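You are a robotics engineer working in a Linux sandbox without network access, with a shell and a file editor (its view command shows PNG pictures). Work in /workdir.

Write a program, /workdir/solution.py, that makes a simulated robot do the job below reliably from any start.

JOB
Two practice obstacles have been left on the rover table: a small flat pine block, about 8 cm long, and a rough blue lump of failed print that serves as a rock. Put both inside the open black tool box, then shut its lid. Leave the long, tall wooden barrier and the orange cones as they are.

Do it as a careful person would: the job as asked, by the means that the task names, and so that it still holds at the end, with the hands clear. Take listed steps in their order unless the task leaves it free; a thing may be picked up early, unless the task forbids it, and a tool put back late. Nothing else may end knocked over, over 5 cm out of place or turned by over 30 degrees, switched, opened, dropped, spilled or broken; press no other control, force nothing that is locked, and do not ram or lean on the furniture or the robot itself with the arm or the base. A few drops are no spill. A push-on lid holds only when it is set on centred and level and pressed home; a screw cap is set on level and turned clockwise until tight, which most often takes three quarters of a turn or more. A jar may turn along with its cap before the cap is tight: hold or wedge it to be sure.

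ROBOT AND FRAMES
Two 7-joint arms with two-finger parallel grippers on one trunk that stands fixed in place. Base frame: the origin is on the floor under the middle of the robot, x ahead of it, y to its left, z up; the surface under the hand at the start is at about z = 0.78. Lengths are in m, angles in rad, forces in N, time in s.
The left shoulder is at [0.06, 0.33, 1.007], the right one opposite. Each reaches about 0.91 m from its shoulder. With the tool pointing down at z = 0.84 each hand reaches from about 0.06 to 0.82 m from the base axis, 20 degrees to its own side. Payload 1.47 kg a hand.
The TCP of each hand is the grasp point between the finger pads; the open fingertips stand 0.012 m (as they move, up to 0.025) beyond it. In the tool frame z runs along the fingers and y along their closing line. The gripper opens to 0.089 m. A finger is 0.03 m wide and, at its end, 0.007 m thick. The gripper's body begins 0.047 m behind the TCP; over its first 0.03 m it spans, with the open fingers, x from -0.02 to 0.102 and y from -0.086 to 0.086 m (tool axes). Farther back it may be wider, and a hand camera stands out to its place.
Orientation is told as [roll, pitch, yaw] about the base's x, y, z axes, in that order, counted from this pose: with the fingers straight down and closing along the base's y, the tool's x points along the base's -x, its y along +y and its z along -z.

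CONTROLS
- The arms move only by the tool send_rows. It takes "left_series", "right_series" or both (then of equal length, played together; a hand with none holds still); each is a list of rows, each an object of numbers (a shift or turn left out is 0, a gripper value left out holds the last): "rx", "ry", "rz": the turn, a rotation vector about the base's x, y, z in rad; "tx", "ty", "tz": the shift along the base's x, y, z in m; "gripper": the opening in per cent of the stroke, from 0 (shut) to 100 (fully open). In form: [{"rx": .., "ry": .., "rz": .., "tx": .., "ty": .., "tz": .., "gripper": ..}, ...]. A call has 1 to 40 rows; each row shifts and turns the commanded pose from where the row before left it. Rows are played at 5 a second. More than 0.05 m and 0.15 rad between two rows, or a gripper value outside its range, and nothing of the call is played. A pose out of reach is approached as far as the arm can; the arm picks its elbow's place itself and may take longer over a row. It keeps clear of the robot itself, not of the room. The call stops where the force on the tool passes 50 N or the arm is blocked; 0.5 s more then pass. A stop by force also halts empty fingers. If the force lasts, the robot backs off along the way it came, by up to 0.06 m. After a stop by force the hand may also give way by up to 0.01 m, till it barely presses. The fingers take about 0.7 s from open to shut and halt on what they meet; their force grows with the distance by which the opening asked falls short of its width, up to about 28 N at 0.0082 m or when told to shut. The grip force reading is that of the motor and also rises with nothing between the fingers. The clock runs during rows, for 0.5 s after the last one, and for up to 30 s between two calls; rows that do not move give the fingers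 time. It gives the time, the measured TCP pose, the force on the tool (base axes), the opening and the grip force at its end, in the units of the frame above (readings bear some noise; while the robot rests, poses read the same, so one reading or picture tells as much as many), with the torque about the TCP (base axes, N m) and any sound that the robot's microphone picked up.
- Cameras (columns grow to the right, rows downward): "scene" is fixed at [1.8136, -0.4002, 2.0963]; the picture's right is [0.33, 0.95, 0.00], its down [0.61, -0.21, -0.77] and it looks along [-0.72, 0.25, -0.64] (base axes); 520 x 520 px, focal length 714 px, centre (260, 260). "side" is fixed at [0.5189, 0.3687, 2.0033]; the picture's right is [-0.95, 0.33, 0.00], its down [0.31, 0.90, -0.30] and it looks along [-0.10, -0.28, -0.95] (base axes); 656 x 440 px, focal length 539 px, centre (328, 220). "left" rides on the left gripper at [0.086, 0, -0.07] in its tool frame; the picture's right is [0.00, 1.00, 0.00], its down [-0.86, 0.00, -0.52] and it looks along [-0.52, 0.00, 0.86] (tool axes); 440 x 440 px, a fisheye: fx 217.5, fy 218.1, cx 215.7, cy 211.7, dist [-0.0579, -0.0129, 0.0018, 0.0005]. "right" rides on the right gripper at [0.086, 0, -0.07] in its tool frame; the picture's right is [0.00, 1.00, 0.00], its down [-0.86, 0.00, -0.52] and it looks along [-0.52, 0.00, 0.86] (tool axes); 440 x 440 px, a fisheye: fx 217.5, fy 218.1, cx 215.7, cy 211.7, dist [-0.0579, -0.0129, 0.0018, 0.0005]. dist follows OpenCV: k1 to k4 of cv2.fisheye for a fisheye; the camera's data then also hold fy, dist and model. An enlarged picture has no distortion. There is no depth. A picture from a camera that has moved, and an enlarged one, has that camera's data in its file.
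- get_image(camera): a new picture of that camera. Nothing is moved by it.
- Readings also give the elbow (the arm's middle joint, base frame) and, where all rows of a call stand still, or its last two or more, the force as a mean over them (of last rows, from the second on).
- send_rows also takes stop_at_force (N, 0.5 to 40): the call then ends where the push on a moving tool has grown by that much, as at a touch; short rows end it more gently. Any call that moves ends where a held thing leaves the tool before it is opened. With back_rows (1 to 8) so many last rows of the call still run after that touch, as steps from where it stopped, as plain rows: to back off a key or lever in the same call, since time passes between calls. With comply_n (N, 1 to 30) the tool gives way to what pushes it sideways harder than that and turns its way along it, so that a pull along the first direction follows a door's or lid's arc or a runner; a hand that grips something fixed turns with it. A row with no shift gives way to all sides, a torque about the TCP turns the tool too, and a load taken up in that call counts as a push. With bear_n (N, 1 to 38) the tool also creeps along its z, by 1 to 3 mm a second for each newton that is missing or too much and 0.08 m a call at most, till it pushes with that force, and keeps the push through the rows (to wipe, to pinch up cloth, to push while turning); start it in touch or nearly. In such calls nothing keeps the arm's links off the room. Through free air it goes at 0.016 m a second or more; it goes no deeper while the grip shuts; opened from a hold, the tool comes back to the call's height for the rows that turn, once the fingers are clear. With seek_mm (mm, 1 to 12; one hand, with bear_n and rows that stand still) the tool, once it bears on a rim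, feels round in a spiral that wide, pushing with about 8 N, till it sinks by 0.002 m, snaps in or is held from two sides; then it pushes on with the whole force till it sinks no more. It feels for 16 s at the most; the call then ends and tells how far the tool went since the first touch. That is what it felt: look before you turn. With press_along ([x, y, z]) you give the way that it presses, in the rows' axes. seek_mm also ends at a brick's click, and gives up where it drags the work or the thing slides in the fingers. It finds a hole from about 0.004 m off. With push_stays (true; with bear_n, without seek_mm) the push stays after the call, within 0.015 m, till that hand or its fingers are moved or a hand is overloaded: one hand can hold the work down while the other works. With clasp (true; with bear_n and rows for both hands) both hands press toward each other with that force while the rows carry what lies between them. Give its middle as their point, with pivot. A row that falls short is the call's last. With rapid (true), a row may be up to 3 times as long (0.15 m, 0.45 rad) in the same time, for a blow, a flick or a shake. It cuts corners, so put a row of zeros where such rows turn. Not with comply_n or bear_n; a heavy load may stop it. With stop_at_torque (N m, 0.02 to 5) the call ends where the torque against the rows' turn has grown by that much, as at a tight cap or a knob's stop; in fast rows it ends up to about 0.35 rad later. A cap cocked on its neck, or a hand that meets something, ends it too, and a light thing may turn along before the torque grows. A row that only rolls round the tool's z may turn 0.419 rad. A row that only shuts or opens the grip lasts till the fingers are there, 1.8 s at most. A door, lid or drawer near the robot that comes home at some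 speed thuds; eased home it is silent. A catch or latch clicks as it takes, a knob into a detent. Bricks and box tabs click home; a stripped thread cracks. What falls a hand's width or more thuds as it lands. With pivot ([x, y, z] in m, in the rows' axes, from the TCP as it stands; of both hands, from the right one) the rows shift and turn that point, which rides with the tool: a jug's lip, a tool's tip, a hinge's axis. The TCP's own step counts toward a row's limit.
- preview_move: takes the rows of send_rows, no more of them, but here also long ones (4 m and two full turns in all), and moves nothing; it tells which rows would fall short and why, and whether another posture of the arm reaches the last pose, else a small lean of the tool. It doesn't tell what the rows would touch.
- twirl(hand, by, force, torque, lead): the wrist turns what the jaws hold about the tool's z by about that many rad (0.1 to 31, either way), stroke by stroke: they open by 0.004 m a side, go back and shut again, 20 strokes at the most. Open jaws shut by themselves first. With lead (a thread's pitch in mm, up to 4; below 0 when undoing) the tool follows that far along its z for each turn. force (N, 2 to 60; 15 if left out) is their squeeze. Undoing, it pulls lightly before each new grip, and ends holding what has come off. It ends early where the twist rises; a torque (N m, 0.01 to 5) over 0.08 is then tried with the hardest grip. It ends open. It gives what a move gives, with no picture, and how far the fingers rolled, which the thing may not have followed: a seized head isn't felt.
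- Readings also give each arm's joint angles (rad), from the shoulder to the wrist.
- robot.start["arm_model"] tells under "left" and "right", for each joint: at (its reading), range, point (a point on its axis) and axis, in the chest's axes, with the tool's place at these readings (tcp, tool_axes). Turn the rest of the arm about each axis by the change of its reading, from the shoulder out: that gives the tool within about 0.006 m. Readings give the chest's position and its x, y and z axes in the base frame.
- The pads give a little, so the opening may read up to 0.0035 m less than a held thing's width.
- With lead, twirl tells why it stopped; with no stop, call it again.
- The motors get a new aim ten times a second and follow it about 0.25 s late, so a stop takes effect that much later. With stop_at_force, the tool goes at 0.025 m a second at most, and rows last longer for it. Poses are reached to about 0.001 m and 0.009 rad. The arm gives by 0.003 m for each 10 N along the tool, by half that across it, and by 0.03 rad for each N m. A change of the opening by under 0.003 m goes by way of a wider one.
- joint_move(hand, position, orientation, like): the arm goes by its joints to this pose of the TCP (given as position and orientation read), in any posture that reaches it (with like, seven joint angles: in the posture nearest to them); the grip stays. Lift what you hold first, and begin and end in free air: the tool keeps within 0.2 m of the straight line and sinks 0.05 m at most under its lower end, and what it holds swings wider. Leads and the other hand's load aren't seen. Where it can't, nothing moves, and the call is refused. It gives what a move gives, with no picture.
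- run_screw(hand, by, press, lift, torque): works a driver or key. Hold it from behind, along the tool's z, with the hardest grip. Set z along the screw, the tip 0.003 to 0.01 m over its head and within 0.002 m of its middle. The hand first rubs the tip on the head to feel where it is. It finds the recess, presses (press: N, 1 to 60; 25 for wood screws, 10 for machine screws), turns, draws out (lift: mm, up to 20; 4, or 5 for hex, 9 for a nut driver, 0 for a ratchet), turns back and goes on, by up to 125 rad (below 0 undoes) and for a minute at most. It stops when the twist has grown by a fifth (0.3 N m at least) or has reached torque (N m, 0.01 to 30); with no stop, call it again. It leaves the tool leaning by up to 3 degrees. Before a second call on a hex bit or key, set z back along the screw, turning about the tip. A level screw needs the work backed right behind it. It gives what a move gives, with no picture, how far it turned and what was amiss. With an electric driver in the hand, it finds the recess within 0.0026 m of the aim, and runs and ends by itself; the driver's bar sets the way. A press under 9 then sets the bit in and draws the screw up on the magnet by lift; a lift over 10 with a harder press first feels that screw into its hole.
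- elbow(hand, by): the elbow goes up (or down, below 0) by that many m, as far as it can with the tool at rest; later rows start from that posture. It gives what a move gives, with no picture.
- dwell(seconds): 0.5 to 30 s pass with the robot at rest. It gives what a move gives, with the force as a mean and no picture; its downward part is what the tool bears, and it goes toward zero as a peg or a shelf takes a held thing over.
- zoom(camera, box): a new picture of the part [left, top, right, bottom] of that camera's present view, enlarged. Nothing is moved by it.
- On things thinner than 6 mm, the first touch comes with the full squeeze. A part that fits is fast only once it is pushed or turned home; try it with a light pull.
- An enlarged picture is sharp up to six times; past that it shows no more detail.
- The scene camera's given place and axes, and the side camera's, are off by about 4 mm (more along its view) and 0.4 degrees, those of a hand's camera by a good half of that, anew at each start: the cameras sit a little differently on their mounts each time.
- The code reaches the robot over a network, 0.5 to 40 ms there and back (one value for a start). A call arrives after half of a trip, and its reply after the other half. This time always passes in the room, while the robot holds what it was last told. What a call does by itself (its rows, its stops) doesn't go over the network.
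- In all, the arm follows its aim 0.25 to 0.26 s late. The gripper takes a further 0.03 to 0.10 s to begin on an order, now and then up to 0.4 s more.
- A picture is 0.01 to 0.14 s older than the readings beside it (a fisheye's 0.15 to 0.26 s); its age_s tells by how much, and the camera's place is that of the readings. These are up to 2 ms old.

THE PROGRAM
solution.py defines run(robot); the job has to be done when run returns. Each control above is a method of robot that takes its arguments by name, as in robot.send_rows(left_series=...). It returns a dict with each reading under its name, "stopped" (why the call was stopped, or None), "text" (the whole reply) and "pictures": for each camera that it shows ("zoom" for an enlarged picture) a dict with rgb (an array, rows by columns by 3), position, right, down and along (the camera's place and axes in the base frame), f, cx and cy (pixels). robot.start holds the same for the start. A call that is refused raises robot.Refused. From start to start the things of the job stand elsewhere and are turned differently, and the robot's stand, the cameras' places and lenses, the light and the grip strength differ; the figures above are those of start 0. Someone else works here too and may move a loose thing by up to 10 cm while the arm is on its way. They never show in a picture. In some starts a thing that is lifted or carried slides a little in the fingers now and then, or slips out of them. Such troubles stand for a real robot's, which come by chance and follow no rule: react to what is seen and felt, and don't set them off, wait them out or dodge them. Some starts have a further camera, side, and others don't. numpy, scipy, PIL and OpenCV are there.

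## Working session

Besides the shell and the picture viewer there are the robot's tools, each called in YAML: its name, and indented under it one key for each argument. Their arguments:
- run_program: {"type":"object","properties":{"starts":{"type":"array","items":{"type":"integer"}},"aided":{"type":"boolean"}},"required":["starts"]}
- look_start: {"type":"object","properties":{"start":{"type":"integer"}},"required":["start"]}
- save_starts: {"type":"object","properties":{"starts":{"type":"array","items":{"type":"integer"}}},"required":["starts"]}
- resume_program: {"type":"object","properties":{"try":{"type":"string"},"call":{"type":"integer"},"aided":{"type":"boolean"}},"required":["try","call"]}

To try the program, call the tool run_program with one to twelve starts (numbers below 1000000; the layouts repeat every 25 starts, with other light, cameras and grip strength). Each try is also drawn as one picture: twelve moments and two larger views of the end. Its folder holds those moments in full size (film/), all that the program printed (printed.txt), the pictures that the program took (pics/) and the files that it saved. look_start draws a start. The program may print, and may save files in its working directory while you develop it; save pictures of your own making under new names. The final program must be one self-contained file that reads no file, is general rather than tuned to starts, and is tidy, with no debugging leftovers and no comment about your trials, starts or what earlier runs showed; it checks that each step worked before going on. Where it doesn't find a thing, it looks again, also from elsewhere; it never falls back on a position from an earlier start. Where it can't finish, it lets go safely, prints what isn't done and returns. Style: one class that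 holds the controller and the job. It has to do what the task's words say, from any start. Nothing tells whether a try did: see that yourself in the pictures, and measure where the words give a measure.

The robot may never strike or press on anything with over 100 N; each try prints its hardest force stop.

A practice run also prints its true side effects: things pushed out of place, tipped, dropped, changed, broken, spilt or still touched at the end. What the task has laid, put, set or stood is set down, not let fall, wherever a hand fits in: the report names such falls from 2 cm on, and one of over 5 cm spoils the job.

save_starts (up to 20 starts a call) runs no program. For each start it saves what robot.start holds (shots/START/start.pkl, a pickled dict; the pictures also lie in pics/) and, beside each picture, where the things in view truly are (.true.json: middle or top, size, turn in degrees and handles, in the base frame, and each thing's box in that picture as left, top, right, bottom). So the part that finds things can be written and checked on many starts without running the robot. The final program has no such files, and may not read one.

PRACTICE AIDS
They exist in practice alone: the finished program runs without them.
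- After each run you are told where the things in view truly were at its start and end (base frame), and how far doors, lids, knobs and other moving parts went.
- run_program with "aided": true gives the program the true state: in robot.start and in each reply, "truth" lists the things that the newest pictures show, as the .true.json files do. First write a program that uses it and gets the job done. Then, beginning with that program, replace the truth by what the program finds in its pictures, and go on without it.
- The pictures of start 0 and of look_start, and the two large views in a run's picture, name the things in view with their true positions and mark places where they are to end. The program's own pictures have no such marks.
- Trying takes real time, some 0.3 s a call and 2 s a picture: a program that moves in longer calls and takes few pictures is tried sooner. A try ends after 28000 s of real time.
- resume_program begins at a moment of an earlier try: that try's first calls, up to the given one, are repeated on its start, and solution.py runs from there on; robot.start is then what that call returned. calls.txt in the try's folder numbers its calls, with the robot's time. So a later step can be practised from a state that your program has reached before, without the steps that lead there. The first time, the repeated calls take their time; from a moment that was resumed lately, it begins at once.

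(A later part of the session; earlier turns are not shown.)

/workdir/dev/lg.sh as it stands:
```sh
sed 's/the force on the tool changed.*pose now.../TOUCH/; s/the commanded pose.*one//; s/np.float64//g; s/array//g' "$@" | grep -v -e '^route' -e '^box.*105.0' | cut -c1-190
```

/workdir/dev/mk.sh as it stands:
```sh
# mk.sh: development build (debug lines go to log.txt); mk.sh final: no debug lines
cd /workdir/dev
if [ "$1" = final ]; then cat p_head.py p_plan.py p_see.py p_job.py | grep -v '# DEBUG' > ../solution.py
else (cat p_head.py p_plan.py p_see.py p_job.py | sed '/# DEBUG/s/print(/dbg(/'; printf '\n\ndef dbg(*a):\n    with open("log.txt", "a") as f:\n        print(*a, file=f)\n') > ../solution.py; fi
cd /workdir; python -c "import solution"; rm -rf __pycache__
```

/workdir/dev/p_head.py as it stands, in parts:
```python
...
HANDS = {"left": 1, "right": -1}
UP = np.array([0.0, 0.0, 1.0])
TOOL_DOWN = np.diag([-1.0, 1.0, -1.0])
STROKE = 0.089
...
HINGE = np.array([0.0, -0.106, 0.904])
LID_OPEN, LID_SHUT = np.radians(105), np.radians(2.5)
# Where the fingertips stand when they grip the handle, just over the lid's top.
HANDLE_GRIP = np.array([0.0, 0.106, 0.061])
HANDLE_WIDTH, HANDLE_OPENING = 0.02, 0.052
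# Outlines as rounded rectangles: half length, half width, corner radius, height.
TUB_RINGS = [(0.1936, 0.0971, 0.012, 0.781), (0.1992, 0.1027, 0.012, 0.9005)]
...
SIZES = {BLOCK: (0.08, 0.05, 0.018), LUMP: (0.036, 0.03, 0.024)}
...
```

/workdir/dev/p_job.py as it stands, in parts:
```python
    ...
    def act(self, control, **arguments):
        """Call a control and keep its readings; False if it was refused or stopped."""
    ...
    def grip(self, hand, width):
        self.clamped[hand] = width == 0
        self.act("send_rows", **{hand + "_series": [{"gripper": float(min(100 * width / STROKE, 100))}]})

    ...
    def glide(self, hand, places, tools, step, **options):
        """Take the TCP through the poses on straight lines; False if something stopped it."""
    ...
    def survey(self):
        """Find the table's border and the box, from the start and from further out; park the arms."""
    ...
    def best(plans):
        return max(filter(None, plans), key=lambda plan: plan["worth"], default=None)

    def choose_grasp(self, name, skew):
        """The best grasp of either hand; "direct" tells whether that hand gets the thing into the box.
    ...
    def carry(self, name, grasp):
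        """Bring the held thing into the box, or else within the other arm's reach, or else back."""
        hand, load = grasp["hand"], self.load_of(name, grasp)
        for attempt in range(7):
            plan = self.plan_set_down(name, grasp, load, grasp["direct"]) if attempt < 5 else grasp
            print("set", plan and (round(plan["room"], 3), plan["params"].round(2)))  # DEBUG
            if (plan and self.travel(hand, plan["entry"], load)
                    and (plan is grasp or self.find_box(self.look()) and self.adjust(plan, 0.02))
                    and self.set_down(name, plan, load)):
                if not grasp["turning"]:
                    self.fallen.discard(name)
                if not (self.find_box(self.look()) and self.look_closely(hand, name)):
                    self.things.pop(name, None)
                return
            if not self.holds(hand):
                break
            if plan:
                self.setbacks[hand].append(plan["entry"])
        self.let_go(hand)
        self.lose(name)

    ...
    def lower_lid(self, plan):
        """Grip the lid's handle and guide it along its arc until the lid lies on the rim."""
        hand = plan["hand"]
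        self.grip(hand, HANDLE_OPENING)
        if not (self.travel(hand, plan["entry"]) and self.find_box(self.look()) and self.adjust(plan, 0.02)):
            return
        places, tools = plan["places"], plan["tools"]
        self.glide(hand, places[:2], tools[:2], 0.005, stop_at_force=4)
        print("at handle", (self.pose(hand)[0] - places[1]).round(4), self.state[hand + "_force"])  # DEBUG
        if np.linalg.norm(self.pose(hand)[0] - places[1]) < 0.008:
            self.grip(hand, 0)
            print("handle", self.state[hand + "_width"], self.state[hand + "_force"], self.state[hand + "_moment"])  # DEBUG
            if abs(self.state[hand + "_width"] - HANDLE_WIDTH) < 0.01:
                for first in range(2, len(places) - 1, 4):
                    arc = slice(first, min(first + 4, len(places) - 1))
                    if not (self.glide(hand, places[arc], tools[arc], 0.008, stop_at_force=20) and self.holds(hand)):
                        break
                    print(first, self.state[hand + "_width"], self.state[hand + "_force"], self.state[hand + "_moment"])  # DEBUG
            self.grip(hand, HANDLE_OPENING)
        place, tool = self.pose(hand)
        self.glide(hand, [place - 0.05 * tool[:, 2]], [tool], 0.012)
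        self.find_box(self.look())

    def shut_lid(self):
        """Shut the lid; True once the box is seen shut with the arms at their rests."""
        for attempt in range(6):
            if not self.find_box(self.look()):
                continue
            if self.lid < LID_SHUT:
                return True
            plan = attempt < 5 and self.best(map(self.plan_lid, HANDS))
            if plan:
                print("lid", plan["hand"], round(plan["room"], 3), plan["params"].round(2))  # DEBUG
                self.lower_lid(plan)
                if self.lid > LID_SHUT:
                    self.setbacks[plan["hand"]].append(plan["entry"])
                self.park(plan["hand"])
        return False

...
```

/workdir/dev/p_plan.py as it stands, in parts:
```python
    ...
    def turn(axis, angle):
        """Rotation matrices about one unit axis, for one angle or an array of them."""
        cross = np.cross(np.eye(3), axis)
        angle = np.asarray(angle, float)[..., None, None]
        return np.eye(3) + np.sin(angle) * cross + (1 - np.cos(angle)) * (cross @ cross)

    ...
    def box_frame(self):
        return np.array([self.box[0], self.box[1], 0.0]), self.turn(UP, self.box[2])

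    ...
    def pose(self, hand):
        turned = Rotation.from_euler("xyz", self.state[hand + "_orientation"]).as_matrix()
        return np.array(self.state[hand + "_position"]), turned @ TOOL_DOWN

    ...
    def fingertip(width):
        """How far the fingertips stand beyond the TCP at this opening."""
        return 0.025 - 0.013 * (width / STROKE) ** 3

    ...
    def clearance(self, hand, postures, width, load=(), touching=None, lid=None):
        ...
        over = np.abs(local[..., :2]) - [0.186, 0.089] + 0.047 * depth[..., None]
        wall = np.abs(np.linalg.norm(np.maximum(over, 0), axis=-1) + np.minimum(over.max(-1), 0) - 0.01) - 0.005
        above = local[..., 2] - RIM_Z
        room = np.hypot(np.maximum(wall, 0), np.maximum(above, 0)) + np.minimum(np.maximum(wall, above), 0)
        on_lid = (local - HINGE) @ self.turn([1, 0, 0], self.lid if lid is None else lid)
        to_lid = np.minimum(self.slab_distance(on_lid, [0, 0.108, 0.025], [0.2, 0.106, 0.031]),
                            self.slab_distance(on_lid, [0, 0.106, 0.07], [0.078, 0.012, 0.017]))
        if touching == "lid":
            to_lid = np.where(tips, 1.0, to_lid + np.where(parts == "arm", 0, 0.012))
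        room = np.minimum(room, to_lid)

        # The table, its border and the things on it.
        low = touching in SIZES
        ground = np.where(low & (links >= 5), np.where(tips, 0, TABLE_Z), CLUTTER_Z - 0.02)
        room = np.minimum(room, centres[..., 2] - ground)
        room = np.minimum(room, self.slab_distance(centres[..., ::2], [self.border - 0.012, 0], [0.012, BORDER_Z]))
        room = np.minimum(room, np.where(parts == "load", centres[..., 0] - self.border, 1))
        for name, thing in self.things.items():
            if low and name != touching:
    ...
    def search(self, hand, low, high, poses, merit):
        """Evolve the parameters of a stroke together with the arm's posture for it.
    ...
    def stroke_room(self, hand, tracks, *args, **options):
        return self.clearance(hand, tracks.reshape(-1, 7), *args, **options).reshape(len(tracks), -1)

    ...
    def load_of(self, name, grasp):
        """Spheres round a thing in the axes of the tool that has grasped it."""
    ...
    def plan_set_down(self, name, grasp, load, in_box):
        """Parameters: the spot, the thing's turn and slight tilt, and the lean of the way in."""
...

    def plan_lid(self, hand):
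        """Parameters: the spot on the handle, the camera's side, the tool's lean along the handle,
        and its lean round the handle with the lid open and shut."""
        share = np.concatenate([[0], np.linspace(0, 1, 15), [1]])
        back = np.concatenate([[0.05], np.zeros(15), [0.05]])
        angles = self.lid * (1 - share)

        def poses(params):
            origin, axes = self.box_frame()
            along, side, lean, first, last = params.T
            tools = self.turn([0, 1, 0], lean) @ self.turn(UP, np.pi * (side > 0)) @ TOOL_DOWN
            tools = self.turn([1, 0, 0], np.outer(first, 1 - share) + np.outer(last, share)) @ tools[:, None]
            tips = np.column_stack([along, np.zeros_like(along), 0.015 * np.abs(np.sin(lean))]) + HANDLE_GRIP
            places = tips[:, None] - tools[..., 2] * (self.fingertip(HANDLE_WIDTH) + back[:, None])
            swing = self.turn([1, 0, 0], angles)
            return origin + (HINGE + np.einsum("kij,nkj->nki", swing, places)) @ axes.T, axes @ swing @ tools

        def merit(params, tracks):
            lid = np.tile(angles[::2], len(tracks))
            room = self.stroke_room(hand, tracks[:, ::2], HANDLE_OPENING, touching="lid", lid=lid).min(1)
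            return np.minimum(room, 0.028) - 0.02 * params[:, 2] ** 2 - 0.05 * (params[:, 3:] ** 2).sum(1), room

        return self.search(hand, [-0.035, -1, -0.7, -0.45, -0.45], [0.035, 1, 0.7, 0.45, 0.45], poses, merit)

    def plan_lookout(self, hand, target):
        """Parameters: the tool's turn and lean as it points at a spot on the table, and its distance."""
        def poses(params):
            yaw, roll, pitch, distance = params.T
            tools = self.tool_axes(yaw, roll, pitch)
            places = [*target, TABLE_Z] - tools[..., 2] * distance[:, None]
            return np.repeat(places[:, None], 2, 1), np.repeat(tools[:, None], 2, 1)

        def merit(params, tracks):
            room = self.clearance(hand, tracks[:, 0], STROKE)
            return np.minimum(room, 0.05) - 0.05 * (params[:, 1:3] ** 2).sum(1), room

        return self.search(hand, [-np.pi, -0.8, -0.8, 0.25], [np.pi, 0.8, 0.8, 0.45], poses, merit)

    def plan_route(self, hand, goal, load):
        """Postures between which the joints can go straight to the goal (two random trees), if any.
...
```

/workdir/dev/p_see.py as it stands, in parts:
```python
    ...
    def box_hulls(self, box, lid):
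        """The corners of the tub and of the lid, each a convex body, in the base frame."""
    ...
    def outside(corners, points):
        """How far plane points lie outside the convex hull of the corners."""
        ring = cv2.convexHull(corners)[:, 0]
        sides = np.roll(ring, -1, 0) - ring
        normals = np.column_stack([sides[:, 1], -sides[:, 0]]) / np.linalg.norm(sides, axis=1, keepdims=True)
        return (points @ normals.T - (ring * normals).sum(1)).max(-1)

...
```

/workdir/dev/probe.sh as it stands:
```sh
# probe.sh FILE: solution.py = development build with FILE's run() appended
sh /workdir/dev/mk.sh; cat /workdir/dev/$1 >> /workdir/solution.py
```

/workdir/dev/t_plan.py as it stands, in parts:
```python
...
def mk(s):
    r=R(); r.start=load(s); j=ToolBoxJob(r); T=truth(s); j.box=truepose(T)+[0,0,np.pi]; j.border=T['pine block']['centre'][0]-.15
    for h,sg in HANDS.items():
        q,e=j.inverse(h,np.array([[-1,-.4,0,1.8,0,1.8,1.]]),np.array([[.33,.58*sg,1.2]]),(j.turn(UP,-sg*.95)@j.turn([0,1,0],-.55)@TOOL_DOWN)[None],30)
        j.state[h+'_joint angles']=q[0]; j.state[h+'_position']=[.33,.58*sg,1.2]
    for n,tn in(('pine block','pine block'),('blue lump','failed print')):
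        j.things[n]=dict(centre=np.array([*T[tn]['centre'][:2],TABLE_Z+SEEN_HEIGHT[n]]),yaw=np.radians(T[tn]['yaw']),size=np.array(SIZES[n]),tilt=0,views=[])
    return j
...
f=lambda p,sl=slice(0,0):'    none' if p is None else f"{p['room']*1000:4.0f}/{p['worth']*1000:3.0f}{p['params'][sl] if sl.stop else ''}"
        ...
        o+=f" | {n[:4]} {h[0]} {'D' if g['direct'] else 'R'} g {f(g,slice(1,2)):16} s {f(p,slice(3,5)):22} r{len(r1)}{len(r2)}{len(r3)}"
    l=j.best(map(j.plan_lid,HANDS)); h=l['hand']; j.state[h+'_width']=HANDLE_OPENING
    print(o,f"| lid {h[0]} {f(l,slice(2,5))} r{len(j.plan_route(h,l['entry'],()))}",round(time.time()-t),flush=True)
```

```bash
cd /workdir/dev; python - <<'E'
def sub(f,a,b):
    s=open(f).read(); assert s.count(a)==1,(f,a,s.count(a)); open(f,'w').write(s.replace(a,b))
s=open('p_plan.py').read()
a=s.index('    def plan_lid(self, hand):'); b=s.index('    def plan_lookout(')
s=s[:a]+'''    def plan_swing(self, hand, hold, span, grasps, awkward):
        """A stroke that comes up to the lid, swings down with it, and draws back.

        grasps(parameters, share of the swing) gives the fingertips' place and the tool's axes in the lid's axes.
        """
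        share = np.concatenate([[0], np.linspace(0, 1, 15), [1]])
        back = np.concatenate([[hold["back"]], np.zeros(15), [hold["back"]]]) + self.fingertip(hold["width"])
        angles = self.lid + (hold["last angle"] - self.lid) * share

        def poses(params):
            origin, axes = self.box_frame()
            tips, tools = grasps(params, share)
            places, swing = tips[:, None] - tools[..., 2] * back[:, None], self.turn([1, 0, 0], angles)
            return origin + (HINGE + np.einsum("kij,nkj->nki", swing, places)) @ axes.T, axes @ swing @ tools

        def merit(params, tracks):
            lid = np.tile(angles[::2], len(tracks))
            room = self.stroke_room(hand, tracks[:, ::2], hold["let go"], touching="lid", lid=lid).min(1)
            return np.minimum(room, 0.028) - params ** 2 @ awkward, room

        plan = self.search(hand, np.negative(span), span, poses, merit)
        return plan and dict(plan, **hold)

    def plan_handle(self, hand):
        """Parameters: the spot on the handle, the camera's side, the tool's lean along the handle,
        and its lean round the handle with the lid open and shut."""
        def grasps(params, share):
            along, side, lean, first, last = params.T
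            tools = self.turn([0, 1, 0], lean) @ self.turn(UP, np.pi * (side > 0)) @ TOOL_DOWN
            tools = self.turn([1, 0, 0], np.outer(first, 1 - share) + np.outer(last, share)) @ tools[:, None]
            return np.column_stack([along, np.zeros_like(along), 0.015 * np.abs(np.sin(lean))]) + HANDLE["tips"], tools

        return self.plan_swing(hand, HANDLE, [0.035, 1, 0.7, 0.45, 0.45], grasps, [0, 0, 0.02, 0.05, 0.05])

    def plan_lid_end(self, hand):
        """Parameters: which end of the lid, the camera's side, and the tool's turn in the lid's plane."""
        def grasps(params, share):
            end, side, slant = params.T
            end = np.where(end > 0, 1, -1)
            tools = (self.turn(UP, slant + np.pi * (end > 0)) @ self.turn([1, 0, 0], np.pi * (side > 0))
                     @ np.roll(np.eye(3), 1, 0))
            tips = LID_END["tips"] * np.column_stack([end, np.ones((len(end), 2))])
            return tips, np.repeat(tools[:, None], len(share), 1)

        return self.plan_swing(hand, LID_END, [1, 1, 0.7], grasps, [0, 0, 0.02])

'''+s[b:]
open('p_plan.py','w').write(s)
sub('p_plan.py','''            to_lid = np.where(tips, 1.0, to_lid + np.where(parts == "arm", 0, 0.012))
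        room = np.minimum(room, to_lid)
''','''            room, to_lid = np.where(tips, 1.0, [room, to_lid + np.where(parts == "arm", 0, 0.012)])
        room = np.minimum(room, to_lid)
''')
sub('p_head.py','''# Where the fingertips stand when they grip the handle, just over the lid's top.
HANDLE_GRIP = np.array([0.0, 0.106, 0.061])
HANDLE_WIDTH, HANDLE_OPENING = 0.02, 0.052
''','''# Two holds on the lid: by its handle, or across its thickness at one end. Each tells where the fingertips
# stand, their openings, how far they draw back, and the lid's angle at which they let go.
HANDLE = {"tips": np.array([0.0, 0.106, 0.061]), "width": 0.02, "opening": 0.052, "let go": 0.052,
          "back": 0.05, "last angle": 0.0}
LID_END = {"tips": np.array([0.172, 0.175, 0.028]), "width": 0.054, "opening": STROKE, "let go": 0.06,
           "back": 0.07, "last angle": 0.11}
''')
sub('p_job.py','''        """Grip the lid's handle and guide it along its arc until the lid lies on the rim."""
        hand = plan["hand"]
        self.grip(hand, HANDLE_OPENING)
''','''        """Grip the lid, guide it along its arc down to the rim, and draw the fingers gently away."""
        hand = plan["hand"]
        self.grip(hand, plan["opening"])
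''')
sub('p_job.py','''- HANDLE_WIDTH) < 0.01''','''- plan["width"]) < 0.01''')
sub('p_job.py','''            self.grip(hand, HANDLE_OPENING)
        place, tool = self.pose(hand)
        self.glide(hand, [place - 0.05 * tool[:, 2]], [tool], 0.012)
''','''            self.grip(hand, plan["let go"])
        place, tool = self.pose(hand)
        self.glide(hand, [place - plan["back"] * tool[:, 2]], [tool], 0.005)
''')
sub('p_job.py','''            plan = attempt < 5 and self.best(map(self.plan_lid, HANDS))
''','''            plan = (attempt < 3 and self.best(map(self.plan_handle, HANDS))
                    or attempt < 6 and self.best(map(self.plan_lid_end, HANDS)))
''')
sub('p_job.py','''        for attempt in range(6):
            if not self.find_box''','''        for attempt in range(7):
            if not self.find_box''')
E
sed -i 's/j.plan_lid,/j.plan_handle,/; s/l=j.best(map(j.plan_handle,HANDS));/l=j.best(map(j.plan_handle,HANDS)) or j.best(map(j.plan_lid_end,HANDS));/; s/=HANDLE_OPENING/=l["opening"]/' t_plan.py
cat > t_lidmap.py <<'E'
from t_plan import *
j=mk(21); print(np.round(np.roll(np.eye(3),1,0)[:,2]),np.linalg.det(np.roll(np.eye(3),1,0))) if sys.argv[1]=='0' else 0
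cases=[(mk(s).box,s) for s in (21,22)]
for yaw in (-45,-60,-75,-90,-105,-120,-135):
    for y,lx in ((-0.08,.81),(0.15,.81),(0.03,.75)):
        cases.append((np.array([lx+0.175*np.sin(np.radians(yaw)),y,np.radians(yaw)+np.pi]),yaw))
for box,tag in cases[int(sys.argv[1])::2]:
    j.box=box; o=f'{tag:4} {box[:2]}'
    for p in (j.plan_handle,j.plan_lid_end):
        b=j.best(map(p,HANDS)); o+=' | '+(b['hand'][0] if b else '')+f(b,slice(2,5))
    print(o,flush=True)
E
export OMP_NUM_THREADS=1 OPENBLAS_NUM_THREADS=1; (python t_lidmap.py 0 > /tmp/p1.txt 2>&1 &  python t_lidmap.py 1 > /tmp/p2.txt 2>&1; wait); cat /tmp/p1.txt /tmp/p2.txt | sed 's/  */ /g' | sort -n
```

```text
-135 [ 0.69 -0.08] | none | r 7/ 4[0.31]
-135 [0.63 0.03] | none | r 8/ -3[0.32]
-135 [0.69 0.15] | none | r 19/ 14[-0.41]
-120 [ 0.66 -0.08] | none | r 12/ 11[0.01]
-120 [0.6 0.03] | none | r 8/ 4[0.29]
-120 [0.66 0.15] | none | r 12/ 11[0.01]
-105 [ 0.64 -0.08] | none | r 16/ 15[-0.24]
-105 [0.58 0.03] | none | r 13/ 12[-0.04]
-105 [0.64 0.15] | none | r 17/ 15[-0.29]
 -90 [ 0.64 -0.08] | none | none
 -90 [0.57 0.03] | none | r 13/ 13[-0.05]
 -90 [0.64 0.15] | none | none
 -75 [ 0.64 -0.08] | none | l 17/ 15[0.26]
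 -75 [0.58 0.03] | none | l 14/ 13[0.11]
 -75 [0.64 0.15] | none | l 12/ 11[-0.03]
 -60 [ 0.66 -0.08] | none | l 12/ 10[-0.04]
 -60 [0.6 0.03] | none | l 9/ 6[-0.23]
 -60 [0.66 0.15] | none | l 14/ 13[0.11]
 -45 [ 0.69 -0.08] | none | l 12/ 4[-0.05]
 -45 [0.63 0.03] | none | l 7/ -3[-0.35]
 -45 [0.69 0.15] | none | l 9/ 7[-0.22]
[1. 0. 0.] 1.0
 21 [0.65 0.13] | none | r 14/ 13[-0.11]
 22 [ 0.58 -0.03] | none | r 15/ 14[-0.15]
```

```bash
cd /workdir/dev; cat > pr13.py <<'E'


class Probe(ToolBoxJob):
    def true_lid(self):
        t = [x for x in self.robot.get_image(camera="scene")["truth"] if x["name"] == "tool box lid"]
        return t and (t[0]["now"], t[0]["pivot"])

    def grip(self, hand, width):
        super().grip(hand, width)
        if width in (0, 0.06):
            self.act("dwell", seconds=0.5)
            print("grip", width, self.state[hand + "_width"], self.state[hand + "_force"], self.true_lid())

    def glide(self, hand, places, tools, step, **options):
        if len(places) == 1 and not options:
            place = self.pose(hand)[0]
            for share in (0.2, 0.3, 0.36, 0.42, 0.5):
                super().glide(hand, [place + share * (places[0] - place)], tools, step)
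                print("  out", share, self.state[hand + "_force"], self.state.get("heard"), self.true_lid())
        return super().glide(hand, places, tools, step, **options)

    def run(self):
        self.survey()
        print(self.shut_lid())


def run(robot):
    Probe(robot).run()
E
sh probe.sh pr13.py
```

```text
(no output)
```

run_program:
  starts: [21,22]
  aided: true

```text
start 21: the program ran to its end; ended at 99 s after 91 calls; force stops 0; side effects: none; picture: runs/038_start21/film.png
truly, at the start (base frame, m): pine block middle [0.39, -0.2, 0.789], turned 180.0 degrees; tool box top [0.647, 0.133, 0.784], turned -113.0 degrees; failed print middle [0.402, 0.331, 0.792], turned 10.0 degrees; tool box lid middle [0.808, 0.065, 0.997], turned to 105.0 degrees (shut 0.0, open 105.0)
truly, at the end (base frame, m): pine block middle [0.39, -0.2, 0.789], turned 180.0 degrees; failed print middle [0.402, 0.331, 0.792], turned 10.0 degrees; tool box lid middle [0.64, 0.131, 0.947], turned to -0.0 degrees (shut 0.0, open 105.0); rover power switch middle [0.392, 0.754, 0.836], turned to -12.0 degrees (shut -12.0, open 12.0); rover go button middle [0.45, 0.745, 0.838], slid to -0.0 (shut 0.0, open 0.003); marker cone middle [0.42, -0.7, 0.824], turned -95.0 degrees; rover right wheel middle [0.357, 0.76, 0.812], turned to 0.0 degrees (shut 0.0, open 360.0); rover middle [0.425, 0.789, 0.807], turned 0.0 degrees
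truly, parts that move: tool box lid turns from 0 (shut) to 105 (open) degrees: 105 at the start, -0 to 105 on the way, -0 at the end; rover power switch turns from -12 (shut) to 12 (open) degrees: -12 at the start, -12 to -12 on the way, -12 at the end; rover go button slides from 0 (shut) to 3 (open) mm: -0 at the start, -0 to -0 on the way, -0 at the end; rover right wheel turns from 0 (shut) to 360 (open) degrees: 0 at the start, 0 to 0 on the way, 0 at the end; rover mode dial turns from 0 (shut) to 60 (open) degrees: 0 at the start, 0 to 0 on the way, 0 at the end
grip 0 0.0549 [0.0, 0.6, -0.2] (105.0, [0.745, 0.092, 0.904])
grip 0.06 0.0606 [-2.7, 0.8, -2.1] (5.2, [0.741, 0.093, 0.905])
  out 0.2 [0.7, 1.1, -3.2] None (4.9, [0.74, 0.092, 0.905])
  out 0.3 [1.1, 1.6, -3.5] None (5.2, [0.74, 0.091, 0.905])
  out 0.36 [-0.1, 0.9, -2.7] None (5.2, [0.739, 0.091, 0.905])
  out 0.42 [0.3, 1.6, -3.4] None (5.6, [0.739, 0.091, 0.905])
  out 0.5 [0.0, -0.4, 0.7] click (-0.0, [0.739, 0.091, 0.905])
True

start 22: the program ran to its end; ended at 100 s after 94 calls; force stops 0; side effects: none; picture: runs/038_start22/film.png
truly, at the start (base frame, m): pine block middle [0.34, -0.2, 0.789], turned 180.0 degrees; tool box top [0.579, -0.034, 0.784], turned -94.0 degrees; failed print middle [0.419, 0.34, 0.792], turned -135.0 degrees; tool box lid middle [0.753, -0.047, 0.997], turned to 105.0 degrees (shut 0.0, open 105.0)
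truly, at the end (base frame, m): pine block middle [0.34, -0.2, 0.789], turned 180.0 degrees; failed print middle [0.419, 0.34, 0.792], turned -135.0 degrees; tool box lid middle [0.574, -0.038, 0.947], turned to -0.0 degrees (shut 0.0, open 105.0); rover power switch middle [0.342, 0.754, 0.836], turned to -12.0 degrees (shut -12.0, open 12.0); rover go button middle [0.4, 0.745, 0.838], slid to -0.0 (shut 0.0, open 0.003); marker cone middle [0.37, -0.7, 0.824], turned -95.0 degrees; rover middle [0.375, 0.789, 0.807], turned 0.0 degrees; rover left wheel middle [0.443, 0.76, 0.812], turned to 0.0 degrees (shut 0.0, open 360.0)
truly, parts that move: tool box lid turns from 0 (shut) to 105 (open) degrees: 105 at the start, -0 to 105 on the way, -0 at the end; rover go button slides from 0 (shut) to 3 (open) mm: -0 at the start, -0 to -0 on the way, -0 at the end; rover power switch turns from -12 (shut) to 12 (open) degrees: -12 at the start, -12 to -12 on the way, -12 at the end; rover right wheel turns from 0 (shut) to 360 (open) degrees: 0 at the start, 0 to 0 on the way, 0 at the end; rover mode dial turns from 0 (shut) to 60 (open) degrees: 0 at the start, 0 to 0 on the way, 0 at the end; rover left wheel turns from 0 (shut) to 360 (open) degrees: 0 at the start, 0 to 0 on the way, 0 at the end
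grip 0 0.0546 [1.1, -0.8, -0.6] (105.0, [0.685, -0.042, 0.904])
grip 0.06 0.0609 [-0.3, 2.2, -2.1] (5.0, [0.682, -0.043, 0.905])
  out 0.2 [0.8, 1.7, -3.1] None (5.3, [0.681, -0.044, 0.905])
  out 0.3 [0.6, 2.4, -2.4] None (5.0, [0.681, -0.045, 0.905])
  out 0.36 [0.2, 1.1, -2.7] None (5.2, [0.681, -0.045, 0.905])
  out 0.42 [0.2, 1.1, -2.7] None (4.9, [0.681, -0.045, 0.905])
  out 0.5 [-0.2, -0.1, -0.1] click (-0.0, [0.681, -0.046, 0.905])
True
```

```bash
cd /workdir; for s in 21 22; do sh dev/lg.sh runs/038_start$s/log.txt | sed -n '/^lid/,$p' | grep -v '^box' | cut -c1-100; done; python - <<'E'
import cv2
a=cv2.imread('runs/038_start22/film.png'); cv2.imwrite('/tmp/a.png',a[200:600])
E
```

```text
lid right 0.014 [-0.82  1.   -0.11]
  adjust 0.0007 room 0.0143 0.0143 miss [0.]
at handle [ 0.001   0.0003 -0.0005] [0.0, -0.2, -0.1]
handle 0.0549 [0.0, 0.6, -0.2] [0.17, -0.41, 0.31]
2 0.0543 [2.0, 2.9, -3.9] [0.4, -0.35, -0.4]
6 0.0543 [2.1, 0.2, -6.5] [0.91, -0.28, -0.97]
10 0.0543 [0.7, -3.1, -4.7] [0.83, -0.19, -0.47]
14 0.0543 [0.6, -1.4, -2.7] [1.21, -0.49, -0.17]
  ! 82.7 send_rows  click 0.0887 0.0606
lid right 0.015 [-0.9   0.49 -0.15]
  adjust 0.0016 room 0.0149 0.0149 miss [0.0001]
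at handle [ 0.0008 -0.0004 -0.0009] [-0.9, 0.3, -1.1]
handle 0.0546 [1.1, -0.8, -0.6] [0.24, -0.28, 0.32]
2 0.0544 [2.2, 0.3, -2.4] [0.62, -0.48, -0.4]
6 0.0544 [2.3, -1.5, -2.8] [0.63, -0.29, -0.32]
10 0.0544 [3.5, -0.3, -3.6] [1.13, -0.17, -0.57]
14 0.0547 [1.8, 0.5, -3.7] [1.47, -0.02, -0.27]
  ! 87.0 send_rows  click 0.0888 0.0603
```

View /tmp/a.png

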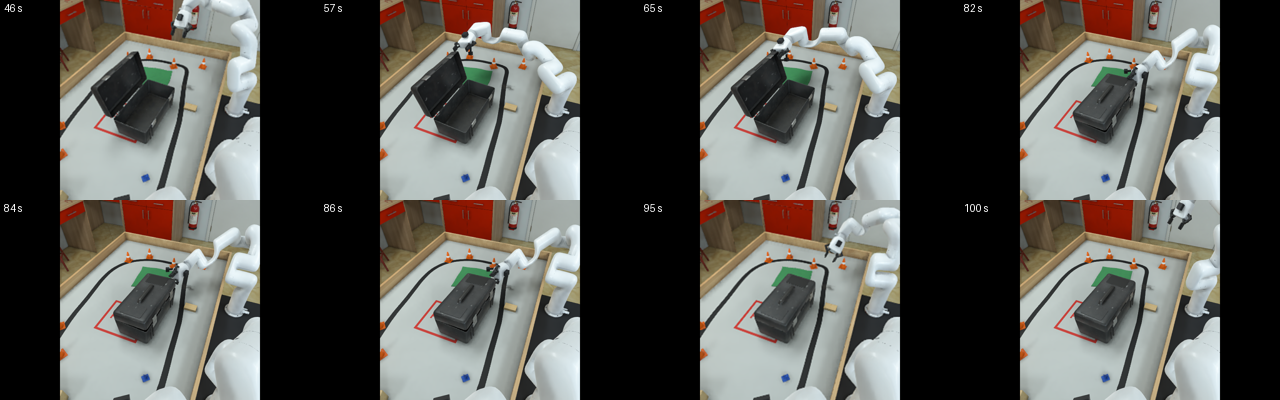

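```bash
cd /workdir/dev; mkdir -p old/v24; cp p_*.py old/v24/; cat > t_rand.py <<'E'
from t_plan import *
k=int(sys.argv[1])
for i,yaw in list(enumerate(range(-180,180,12)))[k::2]:
    r=np.random.default_rng(i+100); j=mk(int(r.integers(0,25)))
    for _ in range(2000):
        box=np.array([r.uniform(.57,.785),r.uniform(-.13,.23),np.radians(yaw)+np.pi])
        H=np.concatenate(j.box_hulls(box,LID_OPEN))
        ok=H[32:,0].mean()<.81 and all(j.outside(H[:,:2].astype(np.float32),t['centre'][None,:2])[0]>.09 for t in j.things.values())
        if ok: break
    j.box=box; o=f'{yaw:4} {box[:2]}'
    for n in SIZES:
        g=j.choose_grasp(n,0)
        if not g: o+=f' | {n[:4]} NO GRASP'; continue
        ld=j.load_of(n,g); p=j.plan_set_down(n,g,ld,g['direct'])
        if not p: o+=f' | {n[:4]} NO SET'; continue
        al=p['tools'][-1]@(ld[len(ld)//2-1,:3]-ld[0,:3]); j.things[n].update(centre=p['places'][-1]+p['tools'][-1]@ld[:,:3].mean(0),yaw=np.arctan2(al[1],al[0]))
        o+=f" | {n[:4]} {g['hand'][0]}{'' if g['direct'] else ' RELAY'} {g['room']*1000:.0f} {p['room']*1000:.0f}"
    l=j.best(map(j.plan_handle,HANDS)) or j.best(map(j.plan_lid_end,HANDS))
    if l: j.state[l['hand']+'_width']=l['opening']
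    print(o,'| NO LID' if not l else f"| {'handle' if l['width']<.03 else 'end'} {l['hand'][0]} {l['room']*1000:.0f} r{len(j.plan_route(l['hand'],l['entry'],()))}",flush=True)
E
export OMP_NUM_THREADS=1 OPENBLAS_NUM_THREADS=1; (timeout 570 python t_rand.py 0 > /tmp/p1.txt 2>&1 &  timeout 570 python t_rand.py 1 > /tmp/p2.txt 2>&1; wait); cat /tmp/p1.txt /tmp/p2.txt | sed 's/  */ /g' | sort -n
```

```text
-180 [0.77 0.12] | pine l 42 23 | blue l 44 27 | handle r 28 r1
-168 [0.65 0.15] | pine l 42 22 | blue r 22 20 | handle r 28 r1
-156 [0.7 0.17] | pine l 42 22 | blue r 44 24 | handle r 28 r1
-144 [0.66 0.04] | pine l 42 23 | blue r 44 28 | handle r 28 r1
-132 [0.6 0.01] | pine r 25 23 | blue l 44 28 | end r 7 r1
-120 [0.61 0.19] | pine l 42 22 | blue l 32 29 | end r 10 r5
-108 [ 0.58 -0.09] | pine r 34 23 | blue r 44 27 | end r 14 r1
 -96 [ 0.62 -0.12] | pine r 40 22 | blue r 8 28 | end r 7 r1
 -84 [0.59 0.04] | pine l 40 22 | blue l 27 30 | end l 15 r1
 -72 [0.64 0.09] | pine l 42 22 | blue r 44 28 | end l 17 r1
 -60 [ 0.63 -0.11] | pine l 42 22 | blue r 44 26 | end l 11 r2
 -48 [0.61 0.05] | pine l 42 22 | blue r 44 27 | end l 8 r1
 -36 [ 0.57 -0.1 ] | pine r 31 23 | blue l 44 27 | handle l 28 r1
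 -24 [ 0.6 -0.08] | pine r 26 22 | blue r 22 26 | handle l 28 r1
 -12 [0.72 0.09] | pine l 42 21 | blue l 44 28 | handle l 28 r1
 0 [0.7 0.07] | pine l 40 20 | blue r 14 23 | handle l 28 r1
 12 [0.76 0.21] | pine l 42 21 | blue l 25 25 | handle l 28 r1
 24 [ 0.65 -0.06] | pine r 43 23 | blue r 25 27 | handle l 29 r1
 36 [ 0.77 -0.03] | pine r 42 21 | blue r 45 22 | handle r 30 r4
 48 [0.73 0.16] | pine r 43 21 | blue r 33 13 | handle l 28 r2
 60 [0.71 0.08] | pine r 43 21 | blue r 11 17 | handle r 28 r3
 72 [0.69 0.08] | pine r 43 23 | blue r 26 22 | handle r 30 r4
 84 [ 0.77 -0.12] | pine r 33 3 | blue r 45 5 | handle r 29 r5
 96 [0.74 0.2 ] | pine l 42 7 | blue l 29 4 | handle l 29 r5
 108 [0.73 0.11] | pine l 41 22 | blue l 34 11 | handle l 28 r4
 120 [0.68 0.01] | pine l 25 21 | blue l 36 26 | handle l 28 r2
 132 [ 0.77 -0.11] | pine l 42 21 | blue l 29 6 | handle r 28 r2
 144 [ 0.62 -0.02] | pine l 19 25 | blue l 44 27 | handle r 29 r1
 156 [0.67 0.03] | pine l 25 22 | blue l 44 27 | handle r 29 r1
 168 [0.62 0.19] | pine l 26 22 | blue l 23 28 | handle l 30 r5
```

```bash
cd /workdir; ls; ls dev; cat dev/mk.sh; wc -l dev/p_*.py; cat dev/p_head.py
```

```text
dev
pics
runs
shots
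solution.py
start0
view
calib.pkl
calib.py
common.py
h.py
kin.py
lg.sh
mk.sh
old
ov.py
ov2.py
ov3.py
p_head.py
p_job.py
p_plan.py
p_see.py
pr1.py
pr10.py
pr11.py
pr12.py
pr13.py
pr2.py
pr3.py
pr4.py
pr5.py
pr6.py
pr7.py
pr8.py
pr9.py
probe.sh
rect.py
routes.sh
sph.py
t_crop.py
t_drop.py
t_fit.py
t_fit2.py
t_fit3.py
t_inbox.py
t_jm.py
t_lay.py
t_lay2.py
t_legs.py
t_lidmap.py
t_moved.py
t_off.py
t_order.py
t_pics.py
t_plan.py
t_r.py
t_rand.py
t_routes.py
t_see.py
t_tilt.py
t_turn.py
# mk.sh: development build (debug lines go to log.txt); mk.sh final: no debug lines
cd /workdir/dev
if [ "$1" = final ]; then cat p_head.py p_plan.py p_see.py p_job.py | grep -v '# DEBUG' > ../solution.py
else (cat p_head.py p_plan.py p_see.py p_job.py | sed '/# DEBUG/s/print(/dbg(/'; printf '\n\ndef dbg(*a):\n    with open("log.txt", "a") as f:\n        print(*a, file=f)\n') > ../solution.py; fi
cd /workdir; python -c "import solution"; rm -rf __pycache__
  111 dev/p_head.py
  314 dev/p_job.py
  469 dev/p_plan.py
  352 dev/p_see.py
 1246 total
"""Put the pine block and the blue failed print into the tool box, then shut its lid.

The box is found by its dark outline and the two things by their colour and size. Every move is
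planned with a model of the arms, so that they keep clear of the open lid and of the table's other
things. Each thing is set down on the box's floor, and the lid is guided shut by its handle.
"""

import cv2
import numpy as np
from scipy.ndimage import map_coordinates
from scipy.spatial.transform import Rotation

HANDS = {"left": 1, "right": -1}
UP = np.array([0.0, 0.0, 1.0])
TOOL_DOWN = np.diag([-1.0, 1.0, -1.0])
STROKE = 0.089

# The rover table: its top, the top of its border, and a height that clears all that stands on it.
TABLE_Z, BORDER_Z, CLUTTER_Z = 0.78, 0.865, 0.88

# The tool box. Box axes: x along the hinge, y from the hinge to the latches, z up.
# Lid axes: the box's axes when the lid is shut, with the origin on the hinge.
FLOOR_Z, RIM_Z = 0.784, 0.903
HINGE = np.array([0.0, -0.106, 0.904])
LID_OPEN, LID_SHUT = np.radians(105), np.radians(2.5)
# Two holds on the lid: by its handle, or across its thickness at one end. Each tells where the fingertips
# stand, their openings, how far they draw back, and the lid's angle at which they let go.
HANDLE = {"tips": np.array([0.0, 0.106, 0.061]), "width": 0.02, "opening": 0.052, "let go": 0.052,
          "back": 0.05, "last angle": 0.0}
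LID_END = {"tips": np.array([0.172, 0.175, 0.028]), "width": 0.054, "opening": STROKE, "let go": 0.06,
           "back": 0.07, "last angle": 0.11}
# Outlines as rounded rectangles: half length, half width, corner radius, height.
TUB_RINGS = [(0.1936, 0.0971, 0.012, 0.781), (0.1992, 0.1027, 0.012, 0.9005)]
LID_RINGS = [(0.2, 0.1034, 0.012, 0.002), (0.1963, 0.0998, 0.012, 0.0476), (0.19, 0.095, 0.007, 0.054)]

BLOCK, LUMP = "pine block", "blue lump"
SIZES = {BLOCK: (0.08, 0.05, 0.018), LUMP: (0.036, 0.03, 0.024)}
# The lump is a thin plate (half sizes) with a ball of loose strands (radius) on top.
PLATE, STRANDS = np.array([0.018, 0.015, 0.003]), 0.011
# The height of the middle of each thing's outline, and how strictly that outline is judged.
SEEN_HEIGHT = {BLOCK: 0.009, LUMP: 0.003}
STRICTNESS = {BLOCK: 1.0, LUMP: 0.4}

# Taking up and setting down: the fingertips' gap to the floor, the heights of a stroke's
# poses, and how much the fingers open to let go.
TIP_GAP = 0.002
RISES = np.array([0.17, 0.13, 0.09, 0.055, 0.025, 0])
LET_GO = 0.014
# Ways to grasp, in the order in which they are tried: the range of the tool's pitch,
# the side of the thing that lies between the fingers (0: its length), and the fingers' play.
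GRASP_STYLES = [((-0.5, 0.5), 1, 0.04), ((-0.5, 0.5), 0, 0.04),
                ((-0.9, 0), 1, 0.018), ((0, 0.9), 1, 0.018), ((-0.9, 0.9), 0, 0.018)]
# Where no grasp square to a thing fits, the fingers may come this far askew; they square it as they shut.
SKEW = 0.6
# How far the tool can pitch just above the table: with its camera down, and with its camera up.
PITCH_RANGE = (-0.6, 1.05)
# The free room that a stroke should have, and the least; the arm's spheres are a little oversize.
GOOD_ROOM, LEAST_ROOM = 0.012, -0.003

# The right arm as capsules (link, one end, other end, radius); the left one is its mirror image.
ARM_CAPSULES = [
    (1, (0, 0.085, 0), (0, 0.085, 0.07), 0.06),
    (1, (0, 0.04, 0.14), (0, 0, 0.24), 0.062),
    (2, (0.0525, 0.025, 0), (0.0525, -0.075, 0), 0.064),
    (3, (0.05, -0.07, -0.31), (0, -0.03, -0.23), 0.064),
    (4, (0, 0, -0.19), (0, 0, -0.14), 0.056),
    (4, (0, -0.025, -0.11), (0, -0.06, 0), 0.052),
    (4, (0, -0.025, 0), (0, 0.005, 0), 0.054),
    (5, (-0.04, 0, -0.005), (-0.076, 0, -0.01), 0.052),
    (5, (-0.076, 0, 0.02), (-0.076, 0, 0.08), 0.047),
    (5, (-0.04, 0, 0.03), (-0.04, 0, 0.03), 0.047),
]
PALM_CAPSULES = [
    ((0, 0.03, -0.068), (0, 0.012, -0.13), 0.03),
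    ((0, -0.03, -0.068), (0, -0.012, -0.13), 0.03),
    ((0, 0.012, -0.135), (0, -0.012, -0.135), 0.04),
    ((0, 0, -0.072), (0, 0, -0.072), 0.028),
    ((0, 0.048, -0.16), (0, 0.048, -0.16), 0.014),
    ((0, -0.048, -0.16), (0, -0.048, -0.16), 0.014),
    ((-0.043, 0, -0.088), (-0.043, 0, -0.118), 0.024),
    ((0.092, 0, -0.083), (0.092, 0, -0.083), 0.022),
    ((0.072, 0, -0.102), (0.04, 0, -0.13), 0.014),
]
# Joint ranges that keep an arm from stretching out or folding onto itself.
ELBOW_RANGE, WRIST_RANGE = (0.42, 2.8), (-0.3, 2.95)
# The joint angles between which a search for a posture begins.
SEED_POSTURES = [-0.9, -0.2, -1.3, 0.7, -1.3, 0.6, -2.6], [0.9, 1.2, 1.3, 2.2, 1.3, 2.3, 2.6]
# In one leg of a route: how far a joint turns, and how far a part of the arm below the TCP sinks.
LEG_TURN, LEG_SINK = 0.5, 0.03


class ToolBoxJob:
    """Finds the things, plans the arms' ways round the open lid, and does the job."""

    def __init__(self, robot):
        self.robot = robot
        self.state = dict(robot.start)
        self.rng = np.random.default_rng(0)
        self.arms = {hand: self.read_arm(hand) for hand in HANDS}
        self.border = None
        self.box = None
        self.lid = LID_OPEN
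        self.things = {}
        # What may lie as it fell, where things were looked for in vain, the postures
        # from which strokes came to nothing, and the fixed cameras' aim errors.
        self.fallen = set()
        self.misses = {name: [] for name in SIZES}
        self.setbacks = {hand: [] for hand in HANDS}
        self.aims = {}
        self.cameras = list(robot.start["pictures"])
        self.clamped = dict.fromkeys(HANDS, False)
```

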